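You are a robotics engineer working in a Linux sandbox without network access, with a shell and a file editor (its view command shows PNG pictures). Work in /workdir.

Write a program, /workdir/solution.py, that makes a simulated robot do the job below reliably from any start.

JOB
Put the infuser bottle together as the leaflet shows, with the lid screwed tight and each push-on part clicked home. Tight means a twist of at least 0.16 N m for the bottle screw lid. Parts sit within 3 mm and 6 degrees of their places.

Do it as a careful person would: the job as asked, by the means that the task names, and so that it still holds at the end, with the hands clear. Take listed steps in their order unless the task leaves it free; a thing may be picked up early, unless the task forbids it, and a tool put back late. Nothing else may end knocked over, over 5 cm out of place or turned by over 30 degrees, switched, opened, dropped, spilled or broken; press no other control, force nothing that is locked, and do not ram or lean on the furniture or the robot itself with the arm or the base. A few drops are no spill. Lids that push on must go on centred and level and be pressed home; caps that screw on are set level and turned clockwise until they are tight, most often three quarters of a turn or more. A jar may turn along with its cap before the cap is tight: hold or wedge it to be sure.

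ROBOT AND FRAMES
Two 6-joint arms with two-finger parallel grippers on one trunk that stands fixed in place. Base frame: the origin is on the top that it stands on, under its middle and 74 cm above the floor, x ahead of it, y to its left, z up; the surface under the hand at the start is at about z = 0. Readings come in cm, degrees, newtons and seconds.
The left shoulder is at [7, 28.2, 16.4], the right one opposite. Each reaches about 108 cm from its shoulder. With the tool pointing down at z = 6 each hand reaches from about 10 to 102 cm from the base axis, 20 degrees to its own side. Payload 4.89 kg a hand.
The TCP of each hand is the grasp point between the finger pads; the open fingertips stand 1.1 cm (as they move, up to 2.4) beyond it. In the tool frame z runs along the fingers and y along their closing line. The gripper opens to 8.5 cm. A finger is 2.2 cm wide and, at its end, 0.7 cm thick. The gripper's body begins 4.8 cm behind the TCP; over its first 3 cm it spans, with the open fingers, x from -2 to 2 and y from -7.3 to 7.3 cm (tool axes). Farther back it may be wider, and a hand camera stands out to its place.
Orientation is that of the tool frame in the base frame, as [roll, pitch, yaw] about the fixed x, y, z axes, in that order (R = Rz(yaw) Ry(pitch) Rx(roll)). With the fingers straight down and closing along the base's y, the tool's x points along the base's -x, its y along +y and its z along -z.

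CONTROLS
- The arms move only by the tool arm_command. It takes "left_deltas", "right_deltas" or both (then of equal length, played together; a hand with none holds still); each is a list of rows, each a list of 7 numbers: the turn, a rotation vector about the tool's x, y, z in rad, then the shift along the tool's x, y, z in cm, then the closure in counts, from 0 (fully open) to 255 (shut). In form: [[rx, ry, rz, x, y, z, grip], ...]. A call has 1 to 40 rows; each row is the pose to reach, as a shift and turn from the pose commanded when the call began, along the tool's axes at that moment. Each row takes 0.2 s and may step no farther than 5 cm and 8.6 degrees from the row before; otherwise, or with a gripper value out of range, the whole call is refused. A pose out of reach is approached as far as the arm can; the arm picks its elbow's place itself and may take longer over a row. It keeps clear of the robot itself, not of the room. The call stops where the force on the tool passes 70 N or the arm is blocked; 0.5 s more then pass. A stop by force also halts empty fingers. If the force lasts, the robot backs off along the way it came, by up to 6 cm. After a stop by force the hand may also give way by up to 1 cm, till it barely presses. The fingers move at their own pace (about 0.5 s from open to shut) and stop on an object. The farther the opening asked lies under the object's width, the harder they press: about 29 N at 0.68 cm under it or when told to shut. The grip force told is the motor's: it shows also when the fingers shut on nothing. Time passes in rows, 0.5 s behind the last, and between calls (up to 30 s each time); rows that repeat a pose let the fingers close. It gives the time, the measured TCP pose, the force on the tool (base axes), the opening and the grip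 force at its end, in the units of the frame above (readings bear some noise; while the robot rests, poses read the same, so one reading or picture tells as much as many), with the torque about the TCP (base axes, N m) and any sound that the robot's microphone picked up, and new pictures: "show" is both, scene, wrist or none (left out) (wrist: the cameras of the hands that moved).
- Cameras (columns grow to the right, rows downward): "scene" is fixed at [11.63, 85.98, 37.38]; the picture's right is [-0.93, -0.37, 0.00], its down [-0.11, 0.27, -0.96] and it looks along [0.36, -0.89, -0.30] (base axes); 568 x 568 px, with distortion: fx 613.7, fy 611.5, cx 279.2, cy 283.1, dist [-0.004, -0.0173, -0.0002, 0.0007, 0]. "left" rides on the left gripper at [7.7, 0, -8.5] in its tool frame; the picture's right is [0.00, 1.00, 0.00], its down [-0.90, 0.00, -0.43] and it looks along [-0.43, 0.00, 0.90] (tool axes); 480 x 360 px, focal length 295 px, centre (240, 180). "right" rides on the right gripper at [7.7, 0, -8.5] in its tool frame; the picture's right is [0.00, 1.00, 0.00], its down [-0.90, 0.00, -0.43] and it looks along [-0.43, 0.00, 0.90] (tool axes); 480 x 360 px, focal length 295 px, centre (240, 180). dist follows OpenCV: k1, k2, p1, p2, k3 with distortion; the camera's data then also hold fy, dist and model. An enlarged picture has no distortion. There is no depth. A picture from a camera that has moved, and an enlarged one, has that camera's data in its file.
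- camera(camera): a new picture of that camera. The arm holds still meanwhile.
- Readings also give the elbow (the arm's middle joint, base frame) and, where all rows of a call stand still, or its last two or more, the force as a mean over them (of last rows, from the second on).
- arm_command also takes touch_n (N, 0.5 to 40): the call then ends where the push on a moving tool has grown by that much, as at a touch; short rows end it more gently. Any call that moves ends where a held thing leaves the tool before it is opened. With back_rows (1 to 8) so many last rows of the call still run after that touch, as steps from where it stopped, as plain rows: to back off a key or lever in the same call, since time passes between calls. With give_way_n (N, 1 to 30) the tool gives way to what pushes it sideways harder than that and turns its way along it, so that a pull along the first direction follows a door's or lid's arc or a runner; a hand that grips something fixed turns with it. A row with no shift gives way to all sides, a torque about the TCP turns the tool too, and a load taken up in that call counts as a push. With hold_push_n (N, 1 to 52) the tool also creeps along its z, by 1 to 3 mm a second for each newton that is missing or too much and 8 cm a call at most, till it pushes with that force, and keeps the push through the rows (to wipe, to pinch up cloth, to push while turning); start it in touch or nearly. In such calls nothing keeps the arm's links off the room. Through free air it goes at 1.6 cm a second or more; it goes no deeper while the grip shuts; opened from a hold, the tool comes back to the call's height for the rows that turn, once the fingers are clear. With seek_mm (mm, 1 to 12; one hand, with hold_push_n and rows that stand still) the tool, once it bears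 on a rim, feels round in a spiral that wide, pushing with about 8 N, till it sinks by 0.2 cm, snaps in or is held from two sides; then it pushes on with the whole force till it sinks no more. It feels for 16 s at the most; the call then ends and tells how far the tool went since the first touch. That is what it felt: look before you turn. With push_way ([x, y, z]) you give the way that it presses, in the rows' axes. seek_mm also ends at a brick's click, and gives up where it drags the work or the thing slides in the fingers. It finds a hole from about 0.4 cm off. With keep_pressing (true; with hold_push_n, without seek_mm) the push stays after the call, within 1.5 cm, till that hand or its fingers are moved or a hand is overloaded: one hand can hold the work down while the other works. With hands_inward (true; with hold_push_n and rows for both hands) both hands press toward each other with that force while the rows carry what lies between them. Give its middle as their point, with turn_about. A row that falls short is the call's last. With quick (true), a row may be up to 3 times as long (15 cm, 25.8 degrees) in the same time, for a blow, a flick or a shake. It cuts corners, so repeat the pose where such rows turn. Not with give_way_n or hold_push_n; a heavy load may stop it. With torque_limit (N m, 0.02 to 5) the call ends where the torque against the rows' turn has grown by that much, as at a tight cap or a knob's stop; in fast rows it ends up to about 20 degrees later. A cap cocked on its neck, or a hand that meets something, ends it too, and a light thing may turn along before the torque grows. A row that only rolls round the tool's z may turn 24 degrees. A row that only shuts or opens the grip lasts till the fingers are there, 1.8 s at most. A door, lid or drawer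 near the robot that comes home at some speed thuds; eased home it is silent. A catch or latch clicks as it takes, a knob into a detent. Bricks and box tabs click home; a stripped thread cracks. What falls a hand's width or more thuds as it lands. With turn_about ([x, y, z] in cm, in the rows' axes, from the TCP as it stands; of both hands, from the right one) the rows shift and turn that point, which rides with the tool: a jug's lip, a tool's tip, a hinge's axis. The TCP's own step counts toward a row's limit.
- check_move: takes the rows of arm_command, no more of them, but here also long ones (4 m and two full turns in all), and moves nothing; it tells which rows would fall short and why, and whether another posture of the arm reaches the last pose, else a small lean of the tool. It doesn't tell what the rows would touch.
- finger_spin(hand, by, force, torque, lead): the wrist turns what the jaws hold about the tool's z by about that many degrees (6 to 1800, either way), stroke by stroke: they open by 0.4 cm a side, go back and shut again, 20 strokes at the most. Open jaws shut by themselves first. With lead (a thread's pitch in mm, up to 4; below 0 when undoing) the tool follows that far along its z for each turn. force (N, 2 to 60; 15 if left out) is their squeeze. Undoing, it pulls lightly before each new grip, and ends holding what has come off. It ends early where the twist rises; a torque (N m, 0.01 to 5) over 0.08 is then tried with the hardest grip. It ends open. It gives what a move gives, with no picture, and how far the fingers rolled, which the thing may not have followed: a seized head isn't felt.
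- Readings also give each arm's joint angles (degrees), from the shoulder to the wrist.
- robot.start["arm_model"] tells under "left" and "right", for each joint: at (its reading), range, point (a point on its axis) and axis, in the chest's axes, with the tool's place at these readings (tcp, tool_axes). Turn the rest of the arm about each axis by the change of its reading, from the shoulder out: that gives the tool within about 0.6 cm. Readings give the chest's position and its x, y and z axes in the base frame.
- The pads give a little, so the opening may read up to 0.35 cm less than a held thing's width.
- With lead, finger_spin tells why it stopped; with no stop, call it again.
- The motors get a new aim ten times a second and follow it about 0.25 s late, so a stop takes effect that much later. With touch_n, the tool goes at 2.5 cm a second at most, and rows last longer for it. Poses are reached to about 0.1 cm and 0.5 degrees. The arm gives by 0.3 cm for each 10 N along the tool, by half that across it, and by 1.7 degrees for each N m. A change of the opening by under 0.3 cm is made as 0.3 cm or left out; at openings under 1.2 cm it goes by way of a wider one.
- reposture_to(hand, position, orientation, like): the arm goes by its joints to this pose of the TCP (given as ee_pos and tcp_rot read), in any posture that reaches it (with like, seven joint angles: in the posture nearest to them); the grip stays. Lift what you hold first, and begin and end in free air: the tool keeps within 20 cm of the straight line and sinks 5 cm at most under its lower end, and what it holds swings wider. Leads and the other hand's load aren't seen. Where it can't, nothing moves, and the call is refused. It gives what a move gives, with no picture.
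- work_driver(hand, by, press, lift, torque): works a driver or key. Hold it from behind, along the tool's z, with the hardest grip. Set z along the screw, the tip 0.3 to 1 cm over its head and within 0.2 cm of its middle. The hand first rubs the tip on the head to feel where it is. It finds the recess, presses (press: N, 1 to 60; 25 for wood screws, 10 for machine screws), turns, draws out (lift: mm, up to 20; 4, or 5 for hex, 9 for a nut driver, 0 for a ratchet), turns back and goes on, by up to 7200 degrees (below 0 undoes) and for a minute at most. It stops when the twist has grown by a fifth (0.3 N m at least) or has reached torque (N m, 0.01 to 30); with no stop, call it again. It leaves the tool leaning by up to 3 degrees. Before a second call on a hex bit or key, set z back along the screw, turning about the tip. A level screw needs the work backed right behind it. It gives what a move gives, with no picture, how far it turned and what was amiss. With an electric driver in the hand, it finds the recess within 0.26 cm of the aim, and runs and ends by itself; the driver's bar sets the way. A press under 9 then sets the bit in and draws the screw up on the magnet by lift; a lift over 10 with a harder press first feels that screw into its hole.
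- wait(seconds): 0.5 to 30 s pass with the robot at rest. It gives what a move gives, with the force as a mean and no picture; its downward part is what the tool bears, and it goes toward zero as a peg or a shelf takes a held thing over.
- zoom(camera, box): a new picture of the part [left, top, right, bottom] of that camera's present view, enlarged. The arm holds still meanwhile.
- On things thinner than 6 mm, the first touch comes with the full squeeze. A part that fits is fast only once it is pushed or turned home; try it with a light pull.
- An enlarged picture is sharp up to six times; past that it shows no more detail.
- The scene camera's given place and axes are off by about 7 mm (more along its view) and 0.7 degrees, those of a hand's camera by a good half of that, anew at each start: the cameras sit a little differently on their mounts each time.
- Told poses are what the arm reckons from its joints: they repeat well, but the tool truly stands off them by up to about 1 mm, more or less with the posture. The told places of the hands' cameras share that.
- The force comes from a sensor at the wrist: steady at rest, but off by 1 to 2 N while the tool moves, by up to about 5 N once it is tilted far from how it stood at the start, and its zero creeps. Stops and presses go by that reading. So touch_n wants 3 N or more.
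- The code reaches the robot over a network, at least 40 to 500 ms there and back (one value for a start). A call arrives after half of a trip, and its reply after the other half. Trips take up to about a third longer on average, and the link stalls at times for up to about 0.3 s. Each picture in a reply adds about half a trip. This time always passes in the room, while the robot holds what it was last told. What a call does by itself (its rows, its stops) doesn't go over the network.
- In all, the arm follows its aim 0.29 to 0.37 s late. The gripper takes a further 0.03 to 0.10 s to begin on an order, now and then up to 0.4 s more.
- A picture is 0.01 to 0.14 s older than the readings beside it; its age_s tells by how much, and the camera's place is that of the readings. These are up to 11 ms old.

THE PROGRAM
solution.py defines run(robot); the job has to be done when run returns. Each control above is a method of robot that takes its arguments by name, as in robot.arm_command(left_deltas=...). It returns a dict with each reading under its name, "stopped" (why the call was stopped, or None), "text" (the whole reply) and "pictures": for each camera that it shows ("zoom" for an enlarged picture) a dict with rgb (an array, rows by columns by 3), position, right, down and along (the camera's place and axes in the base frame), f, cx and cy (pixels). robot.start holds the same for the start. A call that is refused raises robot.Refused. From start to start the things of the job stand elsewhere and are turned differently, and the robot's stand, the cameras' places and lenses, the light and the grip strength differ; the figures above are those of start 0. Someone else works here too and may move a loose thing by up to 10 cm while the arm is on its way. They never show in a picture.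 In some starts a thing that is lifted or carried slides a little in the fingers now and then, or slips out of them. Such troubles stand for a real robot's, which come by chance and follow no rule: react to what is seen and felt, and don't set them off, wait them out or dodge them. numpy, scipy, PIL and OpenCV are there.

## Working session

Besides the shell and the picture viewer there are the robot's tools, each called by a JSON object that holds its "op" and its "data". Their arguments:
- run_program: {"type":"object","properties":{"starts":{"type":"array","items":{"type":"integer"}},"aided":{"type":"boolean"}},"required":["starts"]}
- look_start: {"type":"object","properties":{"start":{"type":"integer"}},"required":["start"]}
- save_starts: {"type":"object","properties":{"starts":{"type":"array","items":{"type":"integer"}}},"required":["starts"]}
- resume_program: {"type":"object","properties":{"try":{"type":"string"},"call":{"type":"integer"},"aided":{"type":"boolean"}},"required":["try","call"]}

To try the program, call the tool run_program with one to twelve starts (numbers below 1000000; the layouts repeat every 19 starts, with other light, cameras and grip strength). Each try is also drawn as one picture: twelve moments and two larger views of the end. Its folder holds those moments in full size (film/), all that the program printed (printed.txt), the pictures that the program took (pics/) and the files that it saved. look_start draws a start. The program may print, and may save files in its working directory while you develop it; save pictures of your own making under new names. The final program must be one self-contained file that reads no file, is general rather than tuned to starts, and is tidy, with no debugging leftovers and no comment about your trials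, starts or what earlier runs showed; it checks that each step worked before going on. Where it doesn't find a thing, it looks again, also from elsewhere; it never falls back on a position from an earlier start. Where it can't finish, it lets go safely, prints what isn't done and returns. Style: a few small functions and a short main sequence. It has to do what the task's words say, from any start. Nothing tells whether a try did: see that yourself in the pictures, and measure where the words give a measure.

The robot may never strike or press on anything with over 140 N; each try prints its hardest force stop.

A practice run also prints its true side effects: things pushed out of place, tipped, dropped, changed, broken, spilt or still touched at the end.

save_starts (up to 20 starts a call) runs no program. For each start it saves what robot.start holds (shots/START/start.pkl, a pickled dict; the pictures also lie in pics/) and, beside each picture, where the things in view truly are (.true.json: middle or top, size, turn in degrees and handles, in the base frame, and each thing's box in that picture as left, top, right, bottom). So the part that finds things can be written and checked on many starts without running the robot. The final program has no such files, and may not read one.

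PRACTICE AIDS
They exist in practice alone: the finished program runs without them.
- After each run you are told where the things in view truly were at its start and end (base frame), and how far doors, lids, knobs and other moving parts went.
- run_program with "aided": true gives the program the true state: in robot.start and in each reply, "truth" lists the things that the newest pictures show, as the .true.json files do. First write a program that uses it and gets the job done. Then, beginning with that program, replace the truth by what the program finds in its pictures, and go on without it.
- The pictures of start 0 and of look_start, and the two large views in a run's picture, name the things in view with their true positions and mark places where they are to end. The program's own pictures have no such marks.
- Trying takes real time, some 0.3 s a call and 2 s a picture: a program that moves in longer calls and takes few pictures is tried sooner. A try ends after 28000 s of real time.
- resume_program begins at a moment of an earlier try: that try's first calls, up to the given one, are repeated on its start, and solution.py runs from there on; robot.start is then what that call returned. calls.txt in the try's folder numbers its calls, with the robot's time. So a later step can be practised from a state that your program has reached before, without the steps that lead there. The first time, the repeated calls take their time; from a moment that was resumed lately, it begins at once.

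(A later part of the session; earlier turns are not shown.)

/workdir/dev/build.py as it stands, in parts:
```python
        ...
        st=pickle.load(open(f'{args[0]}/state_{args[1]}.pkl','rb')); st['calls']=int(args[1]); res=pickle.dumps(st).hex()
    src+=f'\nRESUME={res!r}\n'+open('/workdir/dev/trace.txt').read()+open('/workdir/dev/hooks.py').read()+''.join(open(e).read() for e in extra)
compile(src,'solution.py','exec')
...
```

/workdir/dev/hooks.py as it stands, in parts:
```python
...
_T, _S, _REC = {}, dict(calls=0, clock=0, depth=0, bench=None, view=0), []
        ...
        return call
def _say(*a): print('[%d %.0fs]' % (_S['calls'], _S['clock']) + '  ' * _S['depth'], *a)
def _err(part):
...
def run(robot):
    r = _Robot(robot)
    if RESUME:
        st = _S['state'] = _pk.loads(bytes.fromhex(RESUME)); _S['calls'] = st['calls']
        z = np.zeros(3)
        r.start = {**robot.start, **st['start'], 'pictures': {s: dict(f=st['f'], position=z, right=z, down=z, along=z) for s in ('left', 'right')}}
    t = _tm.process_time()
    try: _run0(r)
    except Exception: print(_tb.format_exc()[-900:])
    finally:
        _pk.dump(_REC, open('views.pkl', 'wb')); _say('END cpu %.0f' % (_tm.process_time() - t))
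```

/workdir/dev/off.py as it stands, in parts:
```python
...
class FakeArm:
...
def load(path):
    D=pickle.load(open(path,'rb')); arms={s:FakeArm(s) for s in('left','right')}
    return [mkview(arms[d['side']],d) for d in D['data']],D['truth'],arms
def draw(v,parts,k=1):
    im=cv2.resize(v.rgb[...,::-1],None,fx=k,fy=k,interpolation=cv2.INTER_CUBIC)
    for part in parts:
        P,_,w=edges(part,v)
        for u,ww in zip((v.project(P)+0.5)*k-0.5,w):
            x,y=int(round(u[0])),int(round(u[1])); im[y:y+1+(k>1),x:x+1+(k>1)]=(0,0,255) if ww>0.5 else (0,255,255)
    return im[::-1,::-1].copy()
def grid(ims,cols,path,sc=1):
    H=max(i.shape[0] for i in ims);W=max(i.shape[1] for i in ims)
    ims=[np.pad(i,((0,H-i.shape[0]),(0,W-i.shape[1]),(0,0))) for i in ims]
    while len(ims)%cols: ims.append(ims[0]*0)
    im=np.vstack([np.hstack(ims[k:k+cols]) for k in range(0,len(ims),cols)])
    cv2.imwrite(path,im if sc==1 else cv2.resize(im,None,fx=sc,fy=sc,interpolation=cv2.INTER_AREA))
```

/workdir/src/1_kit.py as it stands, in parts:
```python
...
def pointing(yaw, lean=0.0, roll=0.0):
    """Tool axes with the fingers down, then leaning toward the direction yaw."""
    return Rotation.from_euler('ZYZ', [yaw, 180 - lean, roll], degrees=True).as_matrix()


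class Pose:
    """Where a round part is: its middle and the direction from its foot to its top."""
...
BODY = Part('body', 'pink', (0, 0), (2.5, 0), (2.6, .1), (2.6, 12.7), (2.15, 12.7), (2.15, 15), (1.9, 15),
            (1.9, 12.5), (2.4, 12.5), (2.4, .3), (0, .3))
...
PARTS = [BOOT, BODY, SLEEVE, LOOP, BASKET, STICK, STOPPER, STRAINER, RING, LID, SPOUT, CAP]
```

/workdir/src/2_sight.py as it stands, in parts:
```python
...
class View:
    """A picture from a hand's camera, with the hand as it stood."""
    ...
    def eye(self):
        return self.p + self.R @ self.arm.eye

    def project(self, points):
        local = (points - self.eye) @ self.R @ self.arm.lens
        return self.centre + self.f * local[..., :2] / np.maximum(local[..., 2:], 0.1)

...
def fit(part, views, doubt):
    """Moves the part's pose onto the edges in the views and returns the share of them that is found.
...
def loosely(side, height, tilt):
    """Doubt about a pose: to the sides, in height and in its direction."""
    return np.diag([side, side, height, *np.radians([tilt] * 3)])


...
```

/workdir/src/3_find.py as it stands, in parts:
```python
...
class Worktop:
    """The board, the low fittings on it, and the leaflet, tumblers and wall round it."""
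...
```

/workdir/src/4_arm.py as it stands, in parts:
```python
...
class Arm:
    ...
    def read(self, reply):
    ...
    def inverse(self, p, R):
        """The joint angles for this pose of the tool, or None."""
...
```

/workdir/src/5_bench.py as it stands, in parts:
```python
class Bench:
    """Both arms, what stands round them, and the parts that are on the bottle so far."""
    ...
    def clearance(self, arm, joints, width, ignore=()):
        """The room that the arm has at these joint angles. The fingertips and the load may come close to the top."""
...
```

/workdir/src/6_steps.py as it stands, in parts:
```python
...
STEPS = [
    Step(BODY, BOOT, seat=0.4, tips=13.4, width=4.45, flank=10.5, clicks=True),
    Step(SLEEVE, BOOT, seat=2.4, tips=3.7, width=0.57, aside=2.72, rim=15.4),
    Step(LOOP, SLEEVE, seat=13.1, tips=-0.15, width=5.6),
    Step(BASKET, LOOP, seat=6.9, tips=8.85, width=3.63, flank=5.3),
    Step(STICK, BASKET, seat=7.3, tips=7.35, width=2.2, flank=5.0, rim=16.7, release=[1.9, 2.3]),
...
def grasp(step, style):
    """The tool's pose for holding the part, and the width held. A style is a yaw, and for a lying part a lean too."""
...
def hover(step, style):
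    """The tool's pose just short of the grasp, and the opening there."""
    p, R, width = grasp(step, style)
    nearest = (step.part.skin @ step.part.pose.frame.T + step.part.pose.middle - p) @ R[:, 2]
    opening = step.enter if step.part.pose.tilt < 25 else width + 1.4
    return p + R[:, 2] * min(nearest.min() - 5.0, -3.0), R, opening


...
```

{"op": "run_program", "data": {"starts": [10,16,0,8], "aided": true}}

```text
start 10: the program ran to its end; ended at 248 s after 183 calls; force stops 0; side effects: none; picture: runs/026_start10/film.png
truly, at the start (base frame, cm): grip sleeve middle [32.0, 10.9, 3.4], turned -156.0 degrees; carry loop middle [24.0, 22.2, 2.0], turned -90.0 degrees; infuser basket middle [31.8, 26.9, 5.8], turned -99.0 degrees; ice stick middle [44.7, -0.6, 4.8], turned 112.0 degrees; seal ring middle [24.0, -18.0, 2.0], turned -90.0 degrees; bottle body middle [41.0, 15.0, 8.4], turned -90.0 degrees; ice stick stopper middle [38.6, -33.2, 1.9], turned -101.0 degrees; strainer middle [32.5, -18.0, 2.6], turned -90.0 degrees; bottle screw lid middle [38.4, -1.1, 3.3], turned 70.0 degrees; drinking spout middle [18.8, -21.6, 2.3], turned 60.0 degrees; spout cap middle [31.5, -26.7, 2.1], turned 47.0 degrees; bottle leaflet middle [59.8, -6.0, 13.3], turned -90.0 degrees; purple stock tumbler middle [63.0, -52.5, 4.5], turned 90.0 degrees; red stock tumbler middle [62.5, -61.0, 4.5], turned 90.0 degrees; bottle work board middle [32.5, -6.0, 1.1], turned -90.0 degrees; yellow stock tumbler middle [63.5, 40.5, 4.5], turned 90.0 degrees
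truly, at the end (base frame, cm): grip sleeve middle [28.3, -6.1, 5.8], turned -174.0 degrees; carry loop middle [24.0, 22.2, 2.0], turned -90.0 degrees; infuser basket middle [31.8, 26.9, 5.8], turned -99.0 degrees; ice stick middle [44.7, -0.6, 4.8], turned 112.0 degrees; seal ring middle [24.0, -18.0, 2.0], turned -90.0 degrees; bottle body middle [28.3, -6.1, 8.8], turned -120.0 degrees; ice stick stopper middle [38.6, -33.2, 1.9], turned -101.0 degrees; strainer middle [32.5, -18.0, 2.6], turned -90.0 degrees; bottle screw lid middle [38.4, -1.1, 3.3], turned 70.0 degrees; drinking spout middle [18.8, -21.6, 2.3], turned 60.0 degrees; spout cap middle [31.5, -26.7, 2.1], turned 47.0 degrees; bottle boot middle [28.3, -6.1, 2.1], turned -84.0 degrees; bottle work board middle [32.5, -6.0, 1.1], turned -90.0 degrees; bottle leaflet middle [59.8, -6.0, 13.3], turned -90.0 degrees; purple stock tumbler middle [63.0, -52.5, 4.5], turned 90.0 degrees; red stock tumbler middle [62.5, -61.0, 4.5], turned 90.0 degrees
03] true tilt 0
[158 218s]     fit approach sleeve [27, 28] score 0.60 moved [0. 0. 0.] [31.97 10.93  3.44] tilt 0.8 err [-0.03  0.03  0.04] true tilt 0
[158 218s]     fit approach sleeve [27, 28] score 0.55 moved [ 0.01 -0.02 -0.04] [31.98 10.91  3.39] tilt 0.0 err [-0.02  0.01 -0.01] true tilt 0
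[160 221s]       l {'touch_n': 4} p [33.89 12.83  7.05] tip 4.61 w 1.92 F [0.2, -0.1, 0.5] Mz 0.02 j6 -18.0  
[163 225s]   > carry_over sleeve left
[169 230s]     fit locate_bottle boot [29, 30] score 0.41 moved [-0.18 -0.1  -0.  ] [28.28 -6.08  2.08] tilt 0.0 err [-0.02  0.02 -0.02] true tilt 0
[169 230s]     fit locate_bottle boot [29, 30] score 0.41 moved [-0. -0. -0.] [28.28 -6.08  2.08] tilt 0.0 err [-0.02  0.02 -0.02] true tilt 0
[170 230s]     fit check_load sleeve [31] score 0.56 moved [ 0.01  0.01 -0.03] [28.54 -5.95 20.99] tilt 1.0 err [-0.06 -0.05 -0.01] true tilt 0
[170 230s]   > lower sleeve left
[173 240s]       l {'touch_n': 4} p [30.67 -4.74 18.72] tip 16.28 w 0.57 F [0.3, 0.4, 2.8] Mz 0.02 j6 -12.3  
[183 247s]     fit is_seated sleeve [32, 33] score 0.34 moved [-0.02  0.02 -0.05] [28.26 -6.07  5.73] tilt 0.1 err [-0.04  0.03 -0.07] true tilt 0
[183 247s]   = is_seated sleeve [28.26 -6.07  5.73] tilt 0.1 err [-0.04  0.03 -0.07] true tilt 0 -> True
[183 247s] = mount sleeve [28.26 -6.07  5.78] tilt 0.0 err [-0.04  0.03 -0.02] true tilt 0 -> True
[183 247s]   > pick carry loop
[183 247s]     ! plan_grasp no hand can get at the carry loop
[183 247s]   ! pick no hand can get at the carry loop
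[183 247s] ! mount no hand can get at the carry loop
lution.py", line 1068, in run
    while not mount(bench, step):
              ~~~~~^^^^^^^^^^^^^
  File "solution.py", line 1157, in mount
    return _mount0(bench, step)
  File "solution.py", line 1119, in g
    try: r = f(*a, **k)
             ~^^^^^^^^^
  File "solution.py", line 1038, in mount
    arm = pick(bench, step)
  File "solution.py", line 1119, in g
    try: r = f(*a, **k)
             ~^^^^^^^^^
  File "solution.py", line 831, in pick
    arm, style = approach(bench, step)
                 ~~~~~~~~^^^^^^^^^^^^^
  File "solution.py", line 812, in approach
    arm, style = plan_grasp(bench, step)
                 ~~~~~~~~~~^^^^^^^^^^^^^
  File "solution.py", line 1119, in g
    try: r = f(*a, **k)
             ~^^^^^^^^^
  File "solution.py", line 793, in plan_grasp
    raise Trouble(f'no hand can get at the {part.name}')
<run_path>.Trouble: no hand can get at the carry loop

[183 247s] END cpu 47

start 16: the program ran to its end; ended at 237 s after 167 calls; force stops 0; side effects: bt loop is still touched; picture: runs/026_start16/film.png
truly, at the start (base frame, cm): grip sleeve middle [32.0, 6.5, 3.4], turned -166.0 degrees; carry loop middle [29.0, 17.2, 2.0], turned -90.0 degrees; infuser basket middle [32.5, 25.6, 5.8], turned 162.0 degrees; ice stick middle [47.0, -21.8, 4.8], turned 49.0 degrees; seal ring middle [29.0, -23.0, 2.0], turned -90.0 degrees; bottle body middle [46.0, 10.0, 8.4], turned -90.0 degrees; ice stick stopper middle [40.6, -48.5, 1.9], turned -151.0 degrees; strainer middle [37.5, -23.0, 2.6], turned -90.0 degrees; bottle screw lid middle [44.4, -32.8, 3.3], turned -72.0 degrees; drinking spout middle [19.6, -22.5, 1.4], turned 73.0 degrees; spout cap middle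 [47.5, -4.9, 2.1], turned -50.0 degrees; bottle leaflet middle [64.8, -12.7, 13.3], turned -90.0 degrees; bottle work board middle [37.5, -11.0, 1.1], turned -90.0 degrees; bottle boot middle [33.5, -11.0, 2.1], turned -90.0 degrees; purple stock tumbler middle [68.0, -57.5, 4.5], turned 90.0 degrees; red stock tumbler middle [67.5, -66.0, 4.5], turned 90.0 degrees
truly, at the end (base frame, cm): grip sleeve middle [33.6, -11.1, 5.8], turned -174.0 degrees; carry loop middle [33.6, -12.6, 19.0], turned -90.0 degrees; infuser basket middle [32.5, 25.6, 5.8], turned 162.0 degrees; ice stick middle [47.0, -21.8, 4.8], turned 49.0 degrees; seal ring middle [29.0, -23.0, 2.0], turned -90.0 degrees; bottle body middle [33.5, -11.0, 8.8], turned -120.0 degrees; ice stick stopper middle [40.6, -48.5, 1.9], turned -151.0 degrees; strainer middle [37.5, -23.0, 2.6], turned -90.0 degrees; bottle screw lid middle [44.4, -32.8, 3.3], turned -72.0 degrees; drinking spout middle [19.6, -22.5, 1.4], turned 73.0 degrees; spout cap middle [47.5, -4.9, 2.1], turned -50.0 degrees; bottle boot middle [33.5, -11.0, 2.1], turned -90.0 degrees; bottle work board middle [37.5, -11.0, 1.1], turned -90.0 degrees; bottle leaflet middle [64.8, -12.7, 13.3], turned -90.0 degrees; purple stock tumbler middle [68.0, -57.5, 4.5], turned 90.0 degrees; red stock tumbler middle [67.5, -66.0, 4.5], turned 90.0 degrees
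.86 -9.68 18.7 ] tip 16.26 w 0.57 F [-1.0, -0.6, 2.9] Mz -0.01 j6 -13.6  
[149 213s]     fit is_seated sleeve [32, 33] score 0.36 moved [ 0.05  0.01 -0.08] [ 33.51 -11.04   5.7 ] tilt 0.4 err [-0.09  0.06 -0.1 ] true tilt 0
[149 213s]   = is_seated sleeve [ 33.51 -11.04   5.7 ] tilt 0.4 err [-0.09  0.06 -0.1 ] true tilt 0 -> True
[149 213s] = mount sleeve [ 33.51 -11.04   5.78] tilt 0.0 err [-0.09  0.06 -0.02] true tilt 0 -> True
[149 213s]   > pick carry loop
[151 213s]     = plan_grasp carry loop [28.96 18.7   2.1 ] tilt 0.1 err [-0.04  0.    0.2 ] true tilt 0 -> left (90, 0)
[154 221s]     fit approach carry loop [34] score 0.50 moved [-0.01  0.02 -0.17] [28.95 18.72  1.94] tilt 0.4 err [-0.05  0.02  0.04] true tilt 0
[154 221s]     fit approach carry loop [34] score 0.50 moved [-0.  0. -0.] [28.95 18.72  1.93] tilt 0.4 err [-0.05  0.02  0.03] true tilt 0
[154 221s]     fit approach carry loop [34] score 0.50 moved [ 0.    0.   -0.01] [28.95 18.73  1.93] tilt 0.4 err [-0.05  0.03  0.03] true tilt 0
[154 221s]     fit approach carry loop [34] score 0.50 moved [ 0.    0.01 -0.02] [28.95 18.74  1.91] tilt 0.0 err [-0.05  0.04  0.01] true tilt 0
[156 224s]       l {'touch_n': 4} p [28.95 18.71  3.47] tip 1.81 w 6.99 F [0.0, 0.4, 1.1] Mz -0.01 j6 111.3  
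[161 231s]   > carry_over carry loop left
[167 236s]     fit locate_bottle sleeve [35, 36] score 0.10 moved [ 0.04 -0.01  0.  ] [ 33.55 -11.05   5.78] tilt 0.0 err [-0.05  0.05 -0.02] true tilt 0
[167 236s]     fit locate_bottle sleeve [35, 36] score 0.10 moved [0. 0. 0.] [ 33.55 -11.04   5.78] tilt 0.0 err [-0.05  0.06 -0.02] true tilt 0
[167 236s]   ! carry_over the bottle is not where it was
[167 236s] ! mount the bottle is not where it was
Traceback (most recent call last):
  File "solution.py", line 1176, in run
    try: _run0(r)
         ~~~~~^^^
  File "solution.py", line 1068, in run
    while not mount(bench, step):
              ~~~~~^^^^^^^^^^^^^
  File "solution.py", line 1157, in mount
    return _mount0(bench, step)
  File "solution.py", line 1119, in g
    try: r = f(*a, **k)
             ~^^^^^^^^^
  File "solution.py", line 1046, in mount
    lower(arm, step, carry_over(bench, arm, step))
                     ~~~~~~~~~~^^^^^^^^^^^^^^^^^^
  File "solution.py", line 1119, in g
    try: r = f(*a, **k)
             ~^^^^^^^^^
  File "solution.py", line 938, in carry_over
    raise Trouble('the bottle is not where it was')
<run_path>.Trouble: the bottle is not where it was

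[167 236s] END cpu 45

start 0: the program ran to its end; ended at 87 s after 70 calls; force stops 0; side effects: none; picture: runs/026_start0/film.png
truly, at the start (base frame, cm): grip sleeve middle [47.1, 25.8, 3.4], turned -168.0 degrees; carry loop middle [29.0, 32.2, 2.0], turned -90.0 degrees; infuser basket middle [37.8, 38.6, 5.8], turned -131.0 degrees; ice stick middle [39.4, 4.9, 4.8], turned 3.0 degrees; seal ring middle [29.0, -8.0, 2.0], turned -90.0 degrees; bottle body middle [45.5, 6.8, 3.5], turned 65.0 degrees; ice stick stopper middle [42.8, -22.3, 1.9], turned -136.0 degrees; strainer middle [37.5, -8.0, 2.6], turned -90.0 degrees; bottle screw lid middle [48.2, -4.0, 3.3], turned -3.0 degrees; drinking spout middle [20.6, -13.9, 1.4], turned 101.0 degrees; spout cap middle [46.1, -17.6, 2.1], turned 38.0 degrees; yellow stock tumbler middle [68.5, 50.5, 4.5], turned 90.0 degrees; bottle leaflet middle [64.4, 5.2, 13.3], turned -89.0 degrees; blue stock tumbler middle [58.5, 57.5, 4.5], turned 90.0 degrees; green stock tumbler middle [67.0, 59.0, 4.5], turned 90.0 degrees; purple stock tumbler middle [68.0, -42.5, 4.5], turned 90.0 degrees
truly, at the end (base frame, cm): grip sleeve middle [47.1, 25.8, 3.4], turned -168.0 degrees; carry loop middle [29.0, 32.2, 2.0], turned -90.0 degrees; infuser basket middle [37.8, 38.6, 5.8], turned -131.0 degrees; ice stick middle [39.4, 4.9, 4.8], turned 3.0 degrees; seal ring middle [29.0, -8.0, 2.0], turned -90.0 degrees; bottle body middle [45.5, 6.8, 3.5], turned 65.0 degrees; ice stick stopper middle [42.8, -22.3, 1.9], turned -136.0 degrees; strainer middle [37.5, -8.0, 2.6], turned -90.0 degrees; bottle screw lid middle [48.2, -4.0, 3.3], turned -3.0 degrees; drinking spout middle [20.6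, -13.9, 1.4], turned 101.0 degrees; spout cap middle [46.1, -17.6, 2.1], turned 38.0 degrees; bottle boot middle [33.5, 4.0, 2.1], turned -90.0 degrees; bottle work board middle [37.5, 4.0, 1.1], turned -90.0 degrees; bottle leaflet middle [64.4, 5.2, 13.3], turned -89.0 degrees; purple stock tumbler middle [68.0, -42.5, 4.5], turned 90.0 degrees; red stock tumbler middle [67.5, -51.0, 4.5], turned 90.0 degrees
[32 30s] = identify boot [33.55  3.63  2.25] tilt 1.3 err [ 0.05 -0.37  0.15] true tilt 0 -> True
[32 30s] = identify body [45.76  6.23  3.5 ] tilt 80.3 err [ 0.26 -0.57 -0.  ] true tilt 90 -> True
[70 87s] = identify body [45.51  6.73  3.37] tilt 86.9 err [ 0.01 -0.07 -0.13] true tilt 90 -> True
[70 87s] = identify sleeve [47.13 25.84  3.46] tilt 1.4 err [0.03 0.04 0.06] true tilt 0 -> True
[70 87s] = identify carry loop [28.97 33.76  1.91] tilt 0.5 err [-0.03  0.06  0.01] true tilt 0 -> True
[70 87s] = identify basket [37.76 38.65  5.88] tilt 0.3 err [-0.04  0.05  0.08] true tilt 0 -> True
[70 87s] = identify ice stick [39.43  4.95  4.86] tilt 0.9 err [0.03 0.05 0.06] true tilt 0 -> True
[70 87s] = identify stopper [ 42.8  -22.28   1.93] tilt 0.8 err [-0.    0.02  0.03] true tilt 0 -> True
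[70 87s] = identify strainer [37.51 -7.98  2.51] tilt 0.2 err [ 0.01  0.02 -0.09] true tilt 0 -> True
[70 87s] = identify seal ring [28.99 -7.98  2.12] tilt 0.6 err [-0.01  0.02  0.12] true tilt 0 -> True
[70 87s] = identify lid [48.24 -3.95  3.34] tilt 0.7 err [0.04 0.05 0.04] true tilt 0 -> True
[70 87s] = identify spout [ 20.64 -13.87   1.46] tilt 0.4 err [0.04 0.03 0.06] true tilt 0 -> True
[70 87s] = identify cap [ 46.14 -17.56   2.12] tilt 4.4 err [0.04 0.04 0.02] true tilt 0 -> True
[70 87s] mount left [ 7.95  0.35 -7.95]
[70 87s] mount right [ 7.59 -0.43 -8.24]
[70 87s]   > pick body
[70 87s]     ! plan_grasp no hand can get at the body
[70 87s]   ! pick no hand can get at the body
[70 87s] ! mount no hand can get at the body
le "solution.py", line 1068, in run
    while not mount(bench, step):
              ~~~~~^^^^^^^^^^^^^
  File "solution.py", line 1157, in mount
    return _mount0(bench, step)
  File "solution.py", line 1119, in g
    try: r = f(*a, **k)
             ~^^^^^^^^^
  File "solution.py", line 1038, in mount
    arm = pick(bench, step)
  File "solution.py", line 1119, in g
    try: r = f(*a, **k)
             ~^^^^^^^^^
  File "solution.py", line 831, in pick
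    arm, style = approach(bench, step)
                 ~~~~~~~~^^^^^^^^^^^^^
  File "solution.py", line 812, in approach
    arm, style = plan_grasp(bench, step)
                 ~~~~~~~~~~^^^^^^^^^^^^^
  File "solution.py", line 1119, in g
    try: r = f(*a, **k)
             ~^^^^^^^^^
  File "solution.py", line 793, in plan_grasp
    raise Trouble(f'no hand can get at the {part.name}')
<run_path>.Trouble: no hand can get at the body

[70 87s] END cpu 43

start 8: the program ran to its end; ended at 60 s after 50 calls; force stops 0; side effects: none; picture: runs/026_start8/film.png
truly, at the start (base frame, cm): grip sleeve middle [41.9, -5.5, 3.4], turned 39.0 degrees; carry loop middle [24.0, 22.2, 2.0], turned -90.0 degrees; infuser basket middle [34.9, 29.1, 5.8], turned 109.0 degrees; ice stick middle [36.0, 5.8, 4.8], turned -132.0 degrees; seal ring middle [24.0, -18.0, 2.0], turned -90.0 degrees; bottle body middle [45.4, 14.3, 3.5], turned -90.0 degrees; ice stick stopper middle [41.7, -30.5, 1.9], turned -173.0 degrees; strainer middle [32.5, -18.0, 2.6], turned -90.0 degrees; bottle screw lid middle [40.8, -21.8, 3.3], turned 20.0 degrees; spout cap middle [33.9, -25.8, 2.1], turned -18.0 degrees; bottle leaflet middle [59.8, -6.0, 13.3], turned -90.0 degrees; purple stock tumbler middle [63.0, -52.5, 4.5], turned 90.0 degrees; red stock tumbler middle [62.5, -61.0, 4.5], turned 90.0 degrees; bottle work board middle [32.5, -6.0, 1.1], turned -90.0 degrees; bottle boot middle [28.5, -6.0, 2.1], turned -90.0 degrees
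truly, at the end (base frame, cm): grip sleeve middle [41.9, -5.5, 3.4], turned 39.0 degrees; carry loop middle [24.0, 22.2, 2.0], turned -90.0 degrees; infuser basket middle [34.9, 29.1, 5.8], turned 109.0 degrees; ice stick middle [36.0, 5.8, 4.8], turned -132.0 degrees; seal ring middle [24.0, -18.0, 2.0], turned -90.0 degrees; bottle body middle [45.4, 14.3, 3.5], turned -90.0 degrees; ice stick stopper middle [41.7, -30.5, 1.9], turned -173.0 degrees; strainer middle [32.5, -18.0, 2.6], turned -90.0 degrees; bottle screw lid middle [40.8, -21.8, 3.3], turned 20.0 degrees; drinking spout middle [14.3, -23.5, 1.4], turned -87.0 degrees; spout cap middle [33.9, -25.8, 2.1], turned -18.0 degrees; bottle boot middle [28.5, -6.0, 2.1], turned -90.0 degrees; bottle work board middle [32.5, -6.0, 1.1], turned -90.0 degrees; bottle leaflet middle [59.8, -6.0, 13.3], turned -90.0 degrees
[32 31s] = identify boot [28.38 -5.03  2.3 ] tilt 1.1 err [-0.12  0.97  0.2 ] true tilt 0 -> True
[32 31s] = identify body [46.35 14.52  3.27] tilt 88.8 err [ 0.95  0.22 -0.23] true tilt 90 -> True
Traceback (most recent call last):
  File "solution.py", line 1176, in run
    try: _run0(r)
         ~~~~~^^^
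  File "solution.py", line 1066, in run
    take_stock(bench)
    ~~~~~~~~~~^^^^^^^
  File "solution.py", line 1160, in take_stock
    _stock0(bench)
    ~~~~~~~^^^^^^^
  File "solution.py", line 734, in take_stock
    bench.calibrate(arm)
    ~~~~~~~~~~~~~~~^^^^^
  File "solution.py", line 667, in calibrate
    fit_mount(arm, [view for view in views if view])
    ~~~~~~~~~^^^^^^^^^^^^^^^^^^^^^^^^^^^^^^^^^^^^^^^
  File "solution.py", line 336, in fit_mount
    raise Trouble(f'the views of the {arm.side} camera do not agree')
<run_path>.Trouble: the views of the right camera do not agree

[50 60s] END cpu 10
```

```bash
cd /workdir && python - <<'E'
p='/workdir/dev/hooks.py'; s=open(p).read()
s=s.replace("def _say(*a): print('[%d %.0fs]' % (_S['calls'], _S['clock']) + '  ' * _S['depth'], *a)","_LOG = open('log.txt', 'w')\ndef _say(*a): print('[%d %.0fs]' % (_S['calls'], _S['clock']) + ' ' * _S['depth'], *a, file=_LOG, flush=True)")
s=s.replace("except Exception: print(_tb.format_exc()[-900:])","except Exception as e: _say(_tb.format_exc() if not isinstance(e, Trouble) else ''); print('EXC', repr(e))")
open(p,'w').write(s)
E
cat >> dev/off.py <<'E'
BYNAME={p.name:p for p in PARTS}
def recs(run):
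    out={}
    for d in pickle.load(open(f'/workdir/runs/{run}/views.pkl','rb')):
        a=FakeArm(d['side']); a.eye,a.lens,a.p,a.R,a.width=d['eye'],d['lens'],d['p'],d['R'],d['w']
        pic=dict(d['pic'],rgb=cv2.imdecode(d['pic']['png'],1)); v=View(a,pic); v.rgb=pic['rgb']; v.d=d; v.part=BYNAME[d['part']]; v.who=d['who']; v.n=d['n']; out[d['n']]=v
    return out
def setposes(v):
    for p in PARTS: p.pose=Pose(*v.d['poses'][p.name]) if p.name in v.d['poses'] else None
class Rb:
    def check_move(s,**k): return {}
def fakebench(run,call):
    st=pickle.load(open(f'/workdir/runs/{run}/state_{call}.pkl','rb')); n=int(run.split('start')[1])%19
    r=Rb(); r.start=pickle.load(open(f'/workdir/shots/{n}/start.pkl','rb')); b=Bench(r)
    for k,q in st['poses'].items(): BYNAME[k].pose=q and Pose(*q)
    b.bottle=[BYNAME[k] for k in st['bottle']]; b.top=Worktop.__new__(Worktop); b.top.__dict__.update(st['top'])
    for a in b.arms:
        a.p,a.R=np.array([44,42.*a.sign,30]),pointing(0); a.joints=a.inverse(a.p,a.R)
    return b
E
ls runs/026_start10 runs/026_start0; cat > tmp/t4.py <<'E'
exec(open('/workdir/dev/off.py').read())
for run,call,k,styles in(('026_start10',183,2,[(90,0),(270,0)]),('026_start0',70,0,[(y,l) for y in(0,180) for l in(45,25,0)])):
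    b=fakebench(run,call); step=STEPS[k]
    print(step.part.pose.middle,step.part.pose.axis)
    for arm in b.arms:
        for st in styles:
            (p,R,w),(ab,_,op)=grasp(step,st),hover(step,st); j=arm.inverse(p,R)
            print(arm.side,st,p,w,j,b.clearance(arm,j,op,[step.part]),b.clearance(arm,arm.inverse(ab,R),op,[step.part]))
E
python tmp/t4.py; grep -v identify runs/026_start16/printed.txt | head -40 | cut -c1-200
```

```text
runs/026_start0:
calls.txt
film
film.png
pics
printed.txt
solution.py
state_70.pkl
views.pkl

runs/026_start10:
calls.txt
film
film.png
pics
printed.txt
solution.py
state_150.pkl
state_183.pkl
state_70.pkl
views.pkl
[23.95 23.65  1.99] [-0.    0.01  1.  ]
left (90, 0) [23.95 23.66  3.55] 5.6 [ 13.82 -21.25 157.46 136.42  89.7  103.83] -0.038188242661051586 0.15812525040036007
left (270, 0) [23.95 23.66  3.55] 5.6 [ 13.84 -21.23 157.45 136.43  89.7  -76.15] -0.038263034782148875 0.1314155544806368
right (90, 0) [23.95 23.66  3.55] 5.6 [ 63.46  36.14  89.69 125.59  90.27 -26.54] -0.029016824791278317 0.13684484425129906
right (270, 0) [23.95 23.66  3.55] 5.6 [ 63.46  36.15  89.65 125.57  90.27 153.47] -0.03808751277448863 0.13140601327815182
[45.51  6.73  3.37] [-0.44 -0.9   0.05]
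left (0, 45) [43.8   3.26  4.4 ] 5.2 [ 48.34  32.58 101.34 113.4  130.97 119.76] -1.1313694792842377 2.9973051666911865
left (0, 25) [43.96  3.58  4.64] 5.2 [ 41.63  25.42 108.09 126.49 114.05 106.83] -2.1617229884454567 1.6635533992532903
left (0, 0) [44.19  4.04  4.76] 5.2 [ 30.44  19.53 115.02 134.55  90.    94.15] -1.1724618850632018 0.7576158015641831
left (180, 45) [43.8   3.26  4.4 ] 5.2 [ 48.33  32.6  101.32 113.35 130.95 -60.21] -1.1340561760678083 2.997232740260183
left (180, 25) [43.96  3.58  4.64] 5.2 [ 41.62  25.43 108.08 126.48 114.05 -73.17] -2.161758829291653 1.6631800946450608
left (180, 0) [44.19  4.04  4.76] 5.2 [ 30.44  19.54 115.   134.54  90.   -85.85] -1.17274029954558 0.7579967066365151
right (0, 45) [43.8   3.26  4.4 ] 5.2 [ 26.33  30.68 133.29 202.45  64.58 -28.38] -1.1339614381100789 2.9973992401305383
right (0, 25) [43.96  3.58  4.64] 5.2 [ 31.7   22.94 123.47 167.99  77.06 -29.53] -2.1620975027812794 1.6630620684997246
right (0, 0) [44.19  4.04  4.76] 5.2 [ 37.37  26.01 104.86 130.87  90.   -26.33] -1.1730105670687097 0.7697574660068837
right (180, 45) [43.8   3.26  4.4 ] 5.2 [ 26.34  30.67 133.29 202.44  64.59 151.64] -1.1332834843655972 2.997219415431213
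right (180, 25) [43.96  3.58  4.64] 5.2 [ 31.7   22.9  123.49 167.96  77.04 150.47] -2.150430926439654 1.6729309940557084
right (180, 0) [44.19  4.04  4.76] 5.2 [ 37.38  26.   104.87 130.87  90.   153.68] -1.1838769243027083 0.7603856941888282
[70 88s] mount left [ 7.81 -0.13 -8.29]
[70 88s] mount right [ 7.81 -0.05 -8.67]
[70 88s]   > pick body
[72 88s]     = plan_grasp body [45.93  9.93  8.49] tilt 0.7 err [-0.07 -0.07  0.09] true tilt 0 -> left (330, 0)
[78 124s]     fit approach body [20, 21] score 0.33 moved [0.07 0.01 0.14] [46.    9.93  8.62] tilt 1.5 err [-0.   -0.07  0.22] true tilt 0
[78 124s]     fit approach body [21] score 0.32 moved [-0.  0. -0.] [45.99  9.94  8.62] tilt 1.6 err [-0.01 -0.06  0.22] true tilt 0
[78 124s]     fit approach body [20, 21] score 0.33 moved [ 0.   -0.    0.01] [46.    9.94  8.63] tilt 1.5 err [-0.   -0.06  0.23] true tilt 0
[78 124s]     fit approach body [20, 21] score 0.26 moved [-0.06  0.07 -0.05] [45.93 10.    8.58] tilt 0.0 err [-0.07  0.    0.18] true tilt 0
[81 130s]       l {'touch_n': 4} p [45.95 10.01 16.72] tip 14.76 w 5.85 F [-0.4, 0.4, 0.4] Mz 0.01 j6 -6.7  
[86 136s]   > carry_over body left
[92 142s]     fit locate_bottle boot [22, 23] score 0.59 moved [-0.01 -0.    0.01] [ 33.4  -10.98   2.09] tilt 0.0 err [-0.1   0.02 -0.01] true tilt 0
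[92 142s]     fit locate_bottle boot [22, 23] score 0.59 moved [-0.  0.  0.] [ 33.4  -10.98   2.09] tilt 0.0 err [-0.1   0.02 -0.01] true tilt 0
[93 142s]     fit check_load body [24] score 0.36 moved [-0.01  0.01 -0.1 ] [ 33.41 -10.92  12.87] tilt 0.2 err [-0.09  0.08  0.07] true tilt 0
[93 142s]   > lower body left
[97 151s]       l {'touch_n': 4} p [ 33.42 -10.98  17.26] tip 15.05 w 4.48 F [0.6, -0.3, 1.0] Mz -0.01 j6 -10.3 stopped in row 20 (left hand): the force on the tool changed 
[98 154s]     l {'hold_push_n': 14} p [ 33.48 -11.07  17.23] tip 15.02 w 4.48 F [-0.4, 0.4, 13.8] Mz -0.01 j6 -10.3  
[99 156s]     l {'hold_push_n': 22} p [ 33.54 -11.07  17.1 ] tip 14.89 w 4.48 F [-1.4, 0.6, 22.3] Mz 0.0 j6 -10.4  snap
[109 166s]     fit is_seated body [25, 26] score 0.40 moved [ 0.07 -0.06  0.02] [ 33.47 -11.03   8.82] tilt 0.1 err [-0.03 -0.03  0.02] true tilt 0
[109 166s]   = is_seated body [ 33.47 -11.03   8.82] tilt 0.1 err [-0.03 -0.03  0.02] true tilt 0 -> True
[109 166s] = mount body [ 33.47 -11.03   8.8 ] tilt 0.0 err [-0.03 -0.03  0.  ] true tilt 0 -> True
[109 166s]   > pick sleeve
[111 166s]     = plan_grasp sleeve [31.98  6.51  3.57] tilt 0.5 err [-0.02  0.01  0.17] true tilt 0 -> left (315, 0)
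[117 172s]     fit approach sleeve [27, 28] score 0.59 moved [-0.05 -0.02 -0.21] [31.93  6.49  3.36] tilt 0.5 err [-0.07 -0.01 -0.04] true tilt 0
[117 172s]     fit approach sleeve [28] score 0.63 moved [0.01 0.   0.  ] [31.94  6.49  3.36] tilt 0.6 err [-0.06 -0.01 -0.04] true tilt 0
[117 172s]     fit approach sleeve [27, 28] score 0.58 moved [-0.01 -0.01 -0.02] [31.93  6.48  3.34] tilt 0.5 err [-0.07 -0.02 -0.06] true tilt 0
[117 172s]     fit approach sleeve [27, 28] score 0.53 moved [-0.    0.02  0.02] [31.92  6.5   3.36] tilt 0.0 err [-0.08  0.   -0.04] true tilt 0
[121 178s]       l {'touch_n': 4} p [33.87  8.49  7.02] tip 4.58 w 1.94 F [-0.8, -0.2, 0.9] Mz -0.01 j6 -12.3  
[128 187s]   > carry_over sleeve left
[134 192s]     fit locate_bottle boot [29, 30] score 0.27 moved [ 0.06 -0.07 -0.01] [ 33.46 -11.05   2.07] tilt 0.0 err [-0.04 -0.05 -0.03] true tilt 0
[134 192s]     fit locate_bottle boot [29, 30] score 0.27 moved [-0.   -0.   -0.01] [ 33.46 -11.05   2.07] tilt 0.0 err [-0.04 -0.05 -0.03] true tilt 0
[135 192s]     fit check_load sleeve [31] score 0.54 moved [ 0.07 -0.01 -0.02] [ 33.44 -11.01  20.95] tilt 0.9 err [-0.06 -0.01 -0.05] true tilt 0
[135 192s]   > lower sleeve left
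[139 204s]       l {'touch_n': 4} p [35.86 -9.68 18.7 ] tip 16.26 w 0.57 F [-1.0, -0.6, 2.9] Mz -0.01 j6 -13.6  
[149 213s]     fit is_seated sleeve [32, 33] score 0.36 moved [ 0.05  0.01 -0.08] [ 33.51 -11.04   5.7 ] tilt 0.4 err [-0.09  0.06 -0.1 ] true tilt 0
[149 213s]   = is_seated sleeve [ 33.51 -11.04   5.7 ] tilt 0.4 err [-0.09  0.06 -0.1 ] true tilt 0 -> True
[149 213s] = mount sleeve [ 33.51 -11.04   5.78] tilt 0.0 err [-0.09  0.06 -0.02] true tilt 0 -> True
[149 213s]   > pick carry loop
[151 213s]     = plan_grasp carry loop [28.96 18.7   2.1 ] tilt 0.1 err [-0.04  0.    0.2 ] true tilt 0 -> left (90, 0)
[154 221s]     fit approach carry loop [34] score 0.50 moved [-0.01  0.02 -0.17] [28.95 18.72  1.94] tilt 0.4 err [-0.05  0.02  0.04] true tilt 0
[154 221s]     fit approach carry loop [34] score 0.50 moved [-0.  0. -0.] [28.95 18.72  1.93] tilt 0.4 err [-0.05  0.02  0.03] true tilt 0
```

```bash
cd /workdir && cat > tmp/t5.py <<'E'
exec(open('/workdir/dev/off.py').read())
ims=[]
for run,ns in(('026_start16',(20,21,22,23,24,25,26,29,30,35,36,31)),):
    V=recs(run)
    for n in ns:
        v=V[n]; setposes(v); ims.append(v.rgb[::-1,::-1,::-1].copy())
grid(ims,4,'tmp/a.png')
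E
python tmp/t5.py; cat dev/profile2.py | head -70
```

```text
exec(open('/workdir/dev/off.py').read())
A=pickle.load(open('tmp/all.pkl','rb'))
def rawview(pic):
    class Ar: pass
    a=Ar(); a.side='x'; a.eye=np.array([0,0,50.]); a.lens=np.eye(3); a.R=np.array([pic['right'],pic['down'],pic['along']]).T
    u,_,vt=np.linalg.svd(a.R); a.R=u@vt; a.p=pic['position']-a.R@a.eye; a.width=8
    v=View(a,pic); v.rgb=pic['rgb']; v.shows=lambda P,v=v:((v.project(P)>1)&(v.project(P)<[478,358])).all(1); return v
T4={t['name']:t for f in glob.glob('shots/4/pics/*.true.json') for t in json.load(open(f))['things']}
T4.setdefault('bottle boot',dict(centre=[28.5,4,2.1],foot_top_z=[.9,3.3]))
def refine(p,corners,sets,rounds=4):
    corners=np.array(corners,float); c0=corners.copy()
    for it in range(rounds):
        q=Part(p.name,p.colour,*map(tuple,corners)); PARTS[:]=[q]
        n=len(corners); H=np.zeros((2*n,2*n)); g=np.zeros(2*n); ims=[]; scs=[]; offs=[]
        for vs,c,z,free in sets:
            q.pose=Pose([*c,z+q.height/2]); sc=fit(q,vs,loosely(.25,.4 if free else .02,0)); scs.append(sc)
            if not free: offs.append(q.pose.middle[2]-z-q.height/2)
            if sc<0.2: continue
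            for v in vs:
                tb=evidence(q,v,0.25)
                if not tb: continue
                P,_,w=edges(q,v); peaks,motion,w,px=tb; off=np.linspace(-.25,.25,61)
                wd=[.05,.035,.025,.02][min(it,3)]
                m=peaks*np.exp(-.5*(off/wd)**2); found=m.max(1); t=m@off/(m.sum(1)+1e-9)
                loc=P-q.pose.middle; r=np.hypot(loc[:,0],loc[:,1]); rad=loc*[1,1,0]/r[:,None]; rz=np.c_[r,loc[:,2]]
                J=np.zeros((len(P),2*n)); gr=(motion[:,:3]*rad).sum(1); gz=motion[:,2]
                best=np.full(len(P),9.); 
                for k,(a,b) in enumerate(q.sides):
                    s=np.clip((rz-a)@(b-a)/((b-a)@(b-a)),0,1); d=np.linalg.norm(rz-a-s[:,None]*(b-a),axis=1); sel=d<best-1e-6; best[sel]=d[sel]
                    J[sel]=0; k2=(k+1)%n
                    J[sel,2*k]=(gr*(1-s))[sel]; J[sel,2*k+1]=(gz*(1-s))[sel]; J[sel,2*k2]=(gr*s)[sel]; J[sel,2*k2+1]=(gz*s)[sel]
                W=found*(2 if free else 1); H+=J.T*W@J; g+=J.T*W@t
                ims.append((v,q.pose))
        # keep flat sides flat and straight sides straight
        for k in range(n):
            k2=(k+1)%n
            for d in (0,1):
                if c0[k,d]==c0[k2,d]:
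                    e=np.zeros(2*n); e[2*k+d]=1; e[2*k2+d]=-1; H+=np.outer(e,e)*1e5
            if c0[k,0]==0: H[2*k,2*k]+=1e7
            if c0[k,1]==0: H[2*k+1,2*k+1]+=1e7
        corners=corners+np.linalg.solve(H+np.eye(2*n)*8,g).reshape(-1,2)*1.3
        corners[c0==0]=0
    print(p.name,'score %.2f'%np.mean(scs),'dz %.3f'%np.mean(offs)); print('  ',', '.join('(%g, %g)'%tuple(c) for c in corners.round(2)))
    out=[]
    for v,ps in ims[-3:]: q.pose=ps; out.append(draw(v,[q]))
    return out
INIT={'carry loop':[(2.3,0),(2.76,0),(2.76,.55),(2.7,.6),(2.36,.6),(2.3,.55)],'lid':[(2.3,0),(2.76,0),(2.76,4.64),(2.7,4.7),(.72,4.7),(.6,4.58),(.6,4.05),(2.3,4.05)],
'sleeve':[(2.68,0),(2.95,0),(2.95,4.94),(2.9,5),(2.68,5)]}
ims=[]
for n,p in list(NAMES.items()):
    if p is BODY or (len(sys.argv)>1 and p.name not in sys.argv[1:]): continue
    sets=[(vs[:4] if p is BOOT else vs,c,z,False) for vs,c,z,s in A[p.name]][:8]
    t=T4[n]
    for k in('top','obl','side'):
        sets.append(([rawview(pickle.load(open(f'runs/004_start4/{k}_{n.replace(" ","_")}.pkl','rb')))],np.array(t['centre'][:2])+([0,1.5] if p is LOOP else 0),t['foot_top_z'][0],True))
    ims+=refine(p,INIT.get(p.name,p.section+[0,p.height/2]),sets,6)[1:]
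grid(ims,6,'tmp/a.png',0.7)
```

View /workdir/tmp/a.png

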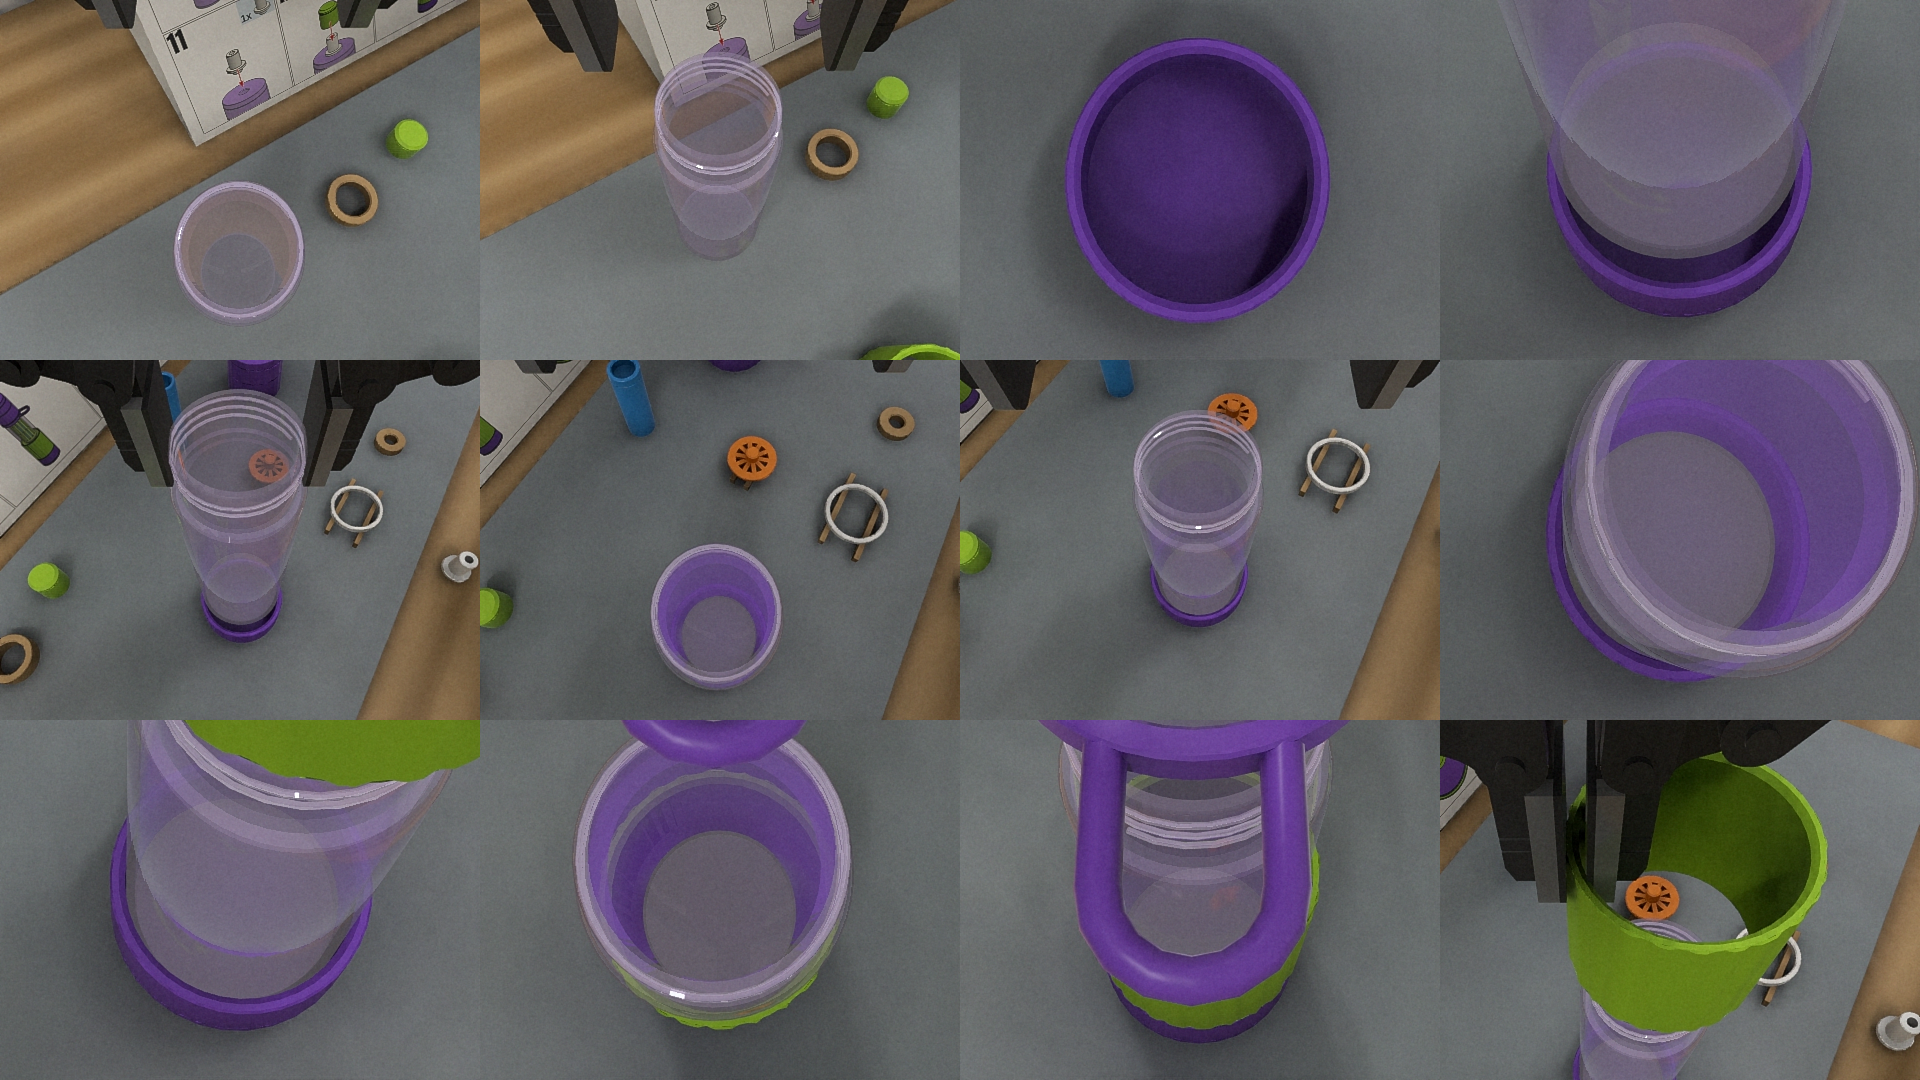

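```bash
cd /workdir && cat > tmp/t6.py <<'E'
exec(open('/workdir/dev/off.py').read())
def rawview(pic):
    class Ar: pass
    a=Ar(); a.side='x'; a.eye=np.array([0,0,50.]); a.lens=np.eye(3); a.R=np.array([pic['right'],pic['down'],pic['along']]).T
    u,_,vt=np.linalg.svd(a.R); a.R=u@vt; a.p=pic['position']-a.R@a.eye; a.width=8
    v=View(a,pic); v.rgb=pic['rgb']; v.shows=lambda P,v=v:((v.project(P)>1)&(v.project(P)<[478,358])).all(1); return v
V=recs('026_start16'); ims=[]
for n in(24,26):
    v=V[n]; setposes(v); fit(BODY,[v],loosely(.1,.1,1)); im=draw(v,[BODY],3); ims.append(im[:700,400:1100]); ims.append(cv2.resize(v.rgb[::-1,::-1,::-1],None,fx=3,fy=3,interpolation=cv2.INTER_CUBIC)[:700,400:1100])
im=cv2.imread('tmp/side_bottle_body.png'); print(im.shape); ims.append(cv2.resize(im,(700,int(700*im.shape[0]/im.shape[1]))))
im=cv2.imread('tmp/top_bottle_body.png'); print(im.shape); ims.append(cv2.resize(im,(700,int(700*im.shape[0]/im.shape[1]))))
grid(ims,3,'tmp/a.png',0.9)
E
python tmp/t6.py
```

```text
(568, 568, 3)
(360, 480, 3)
```

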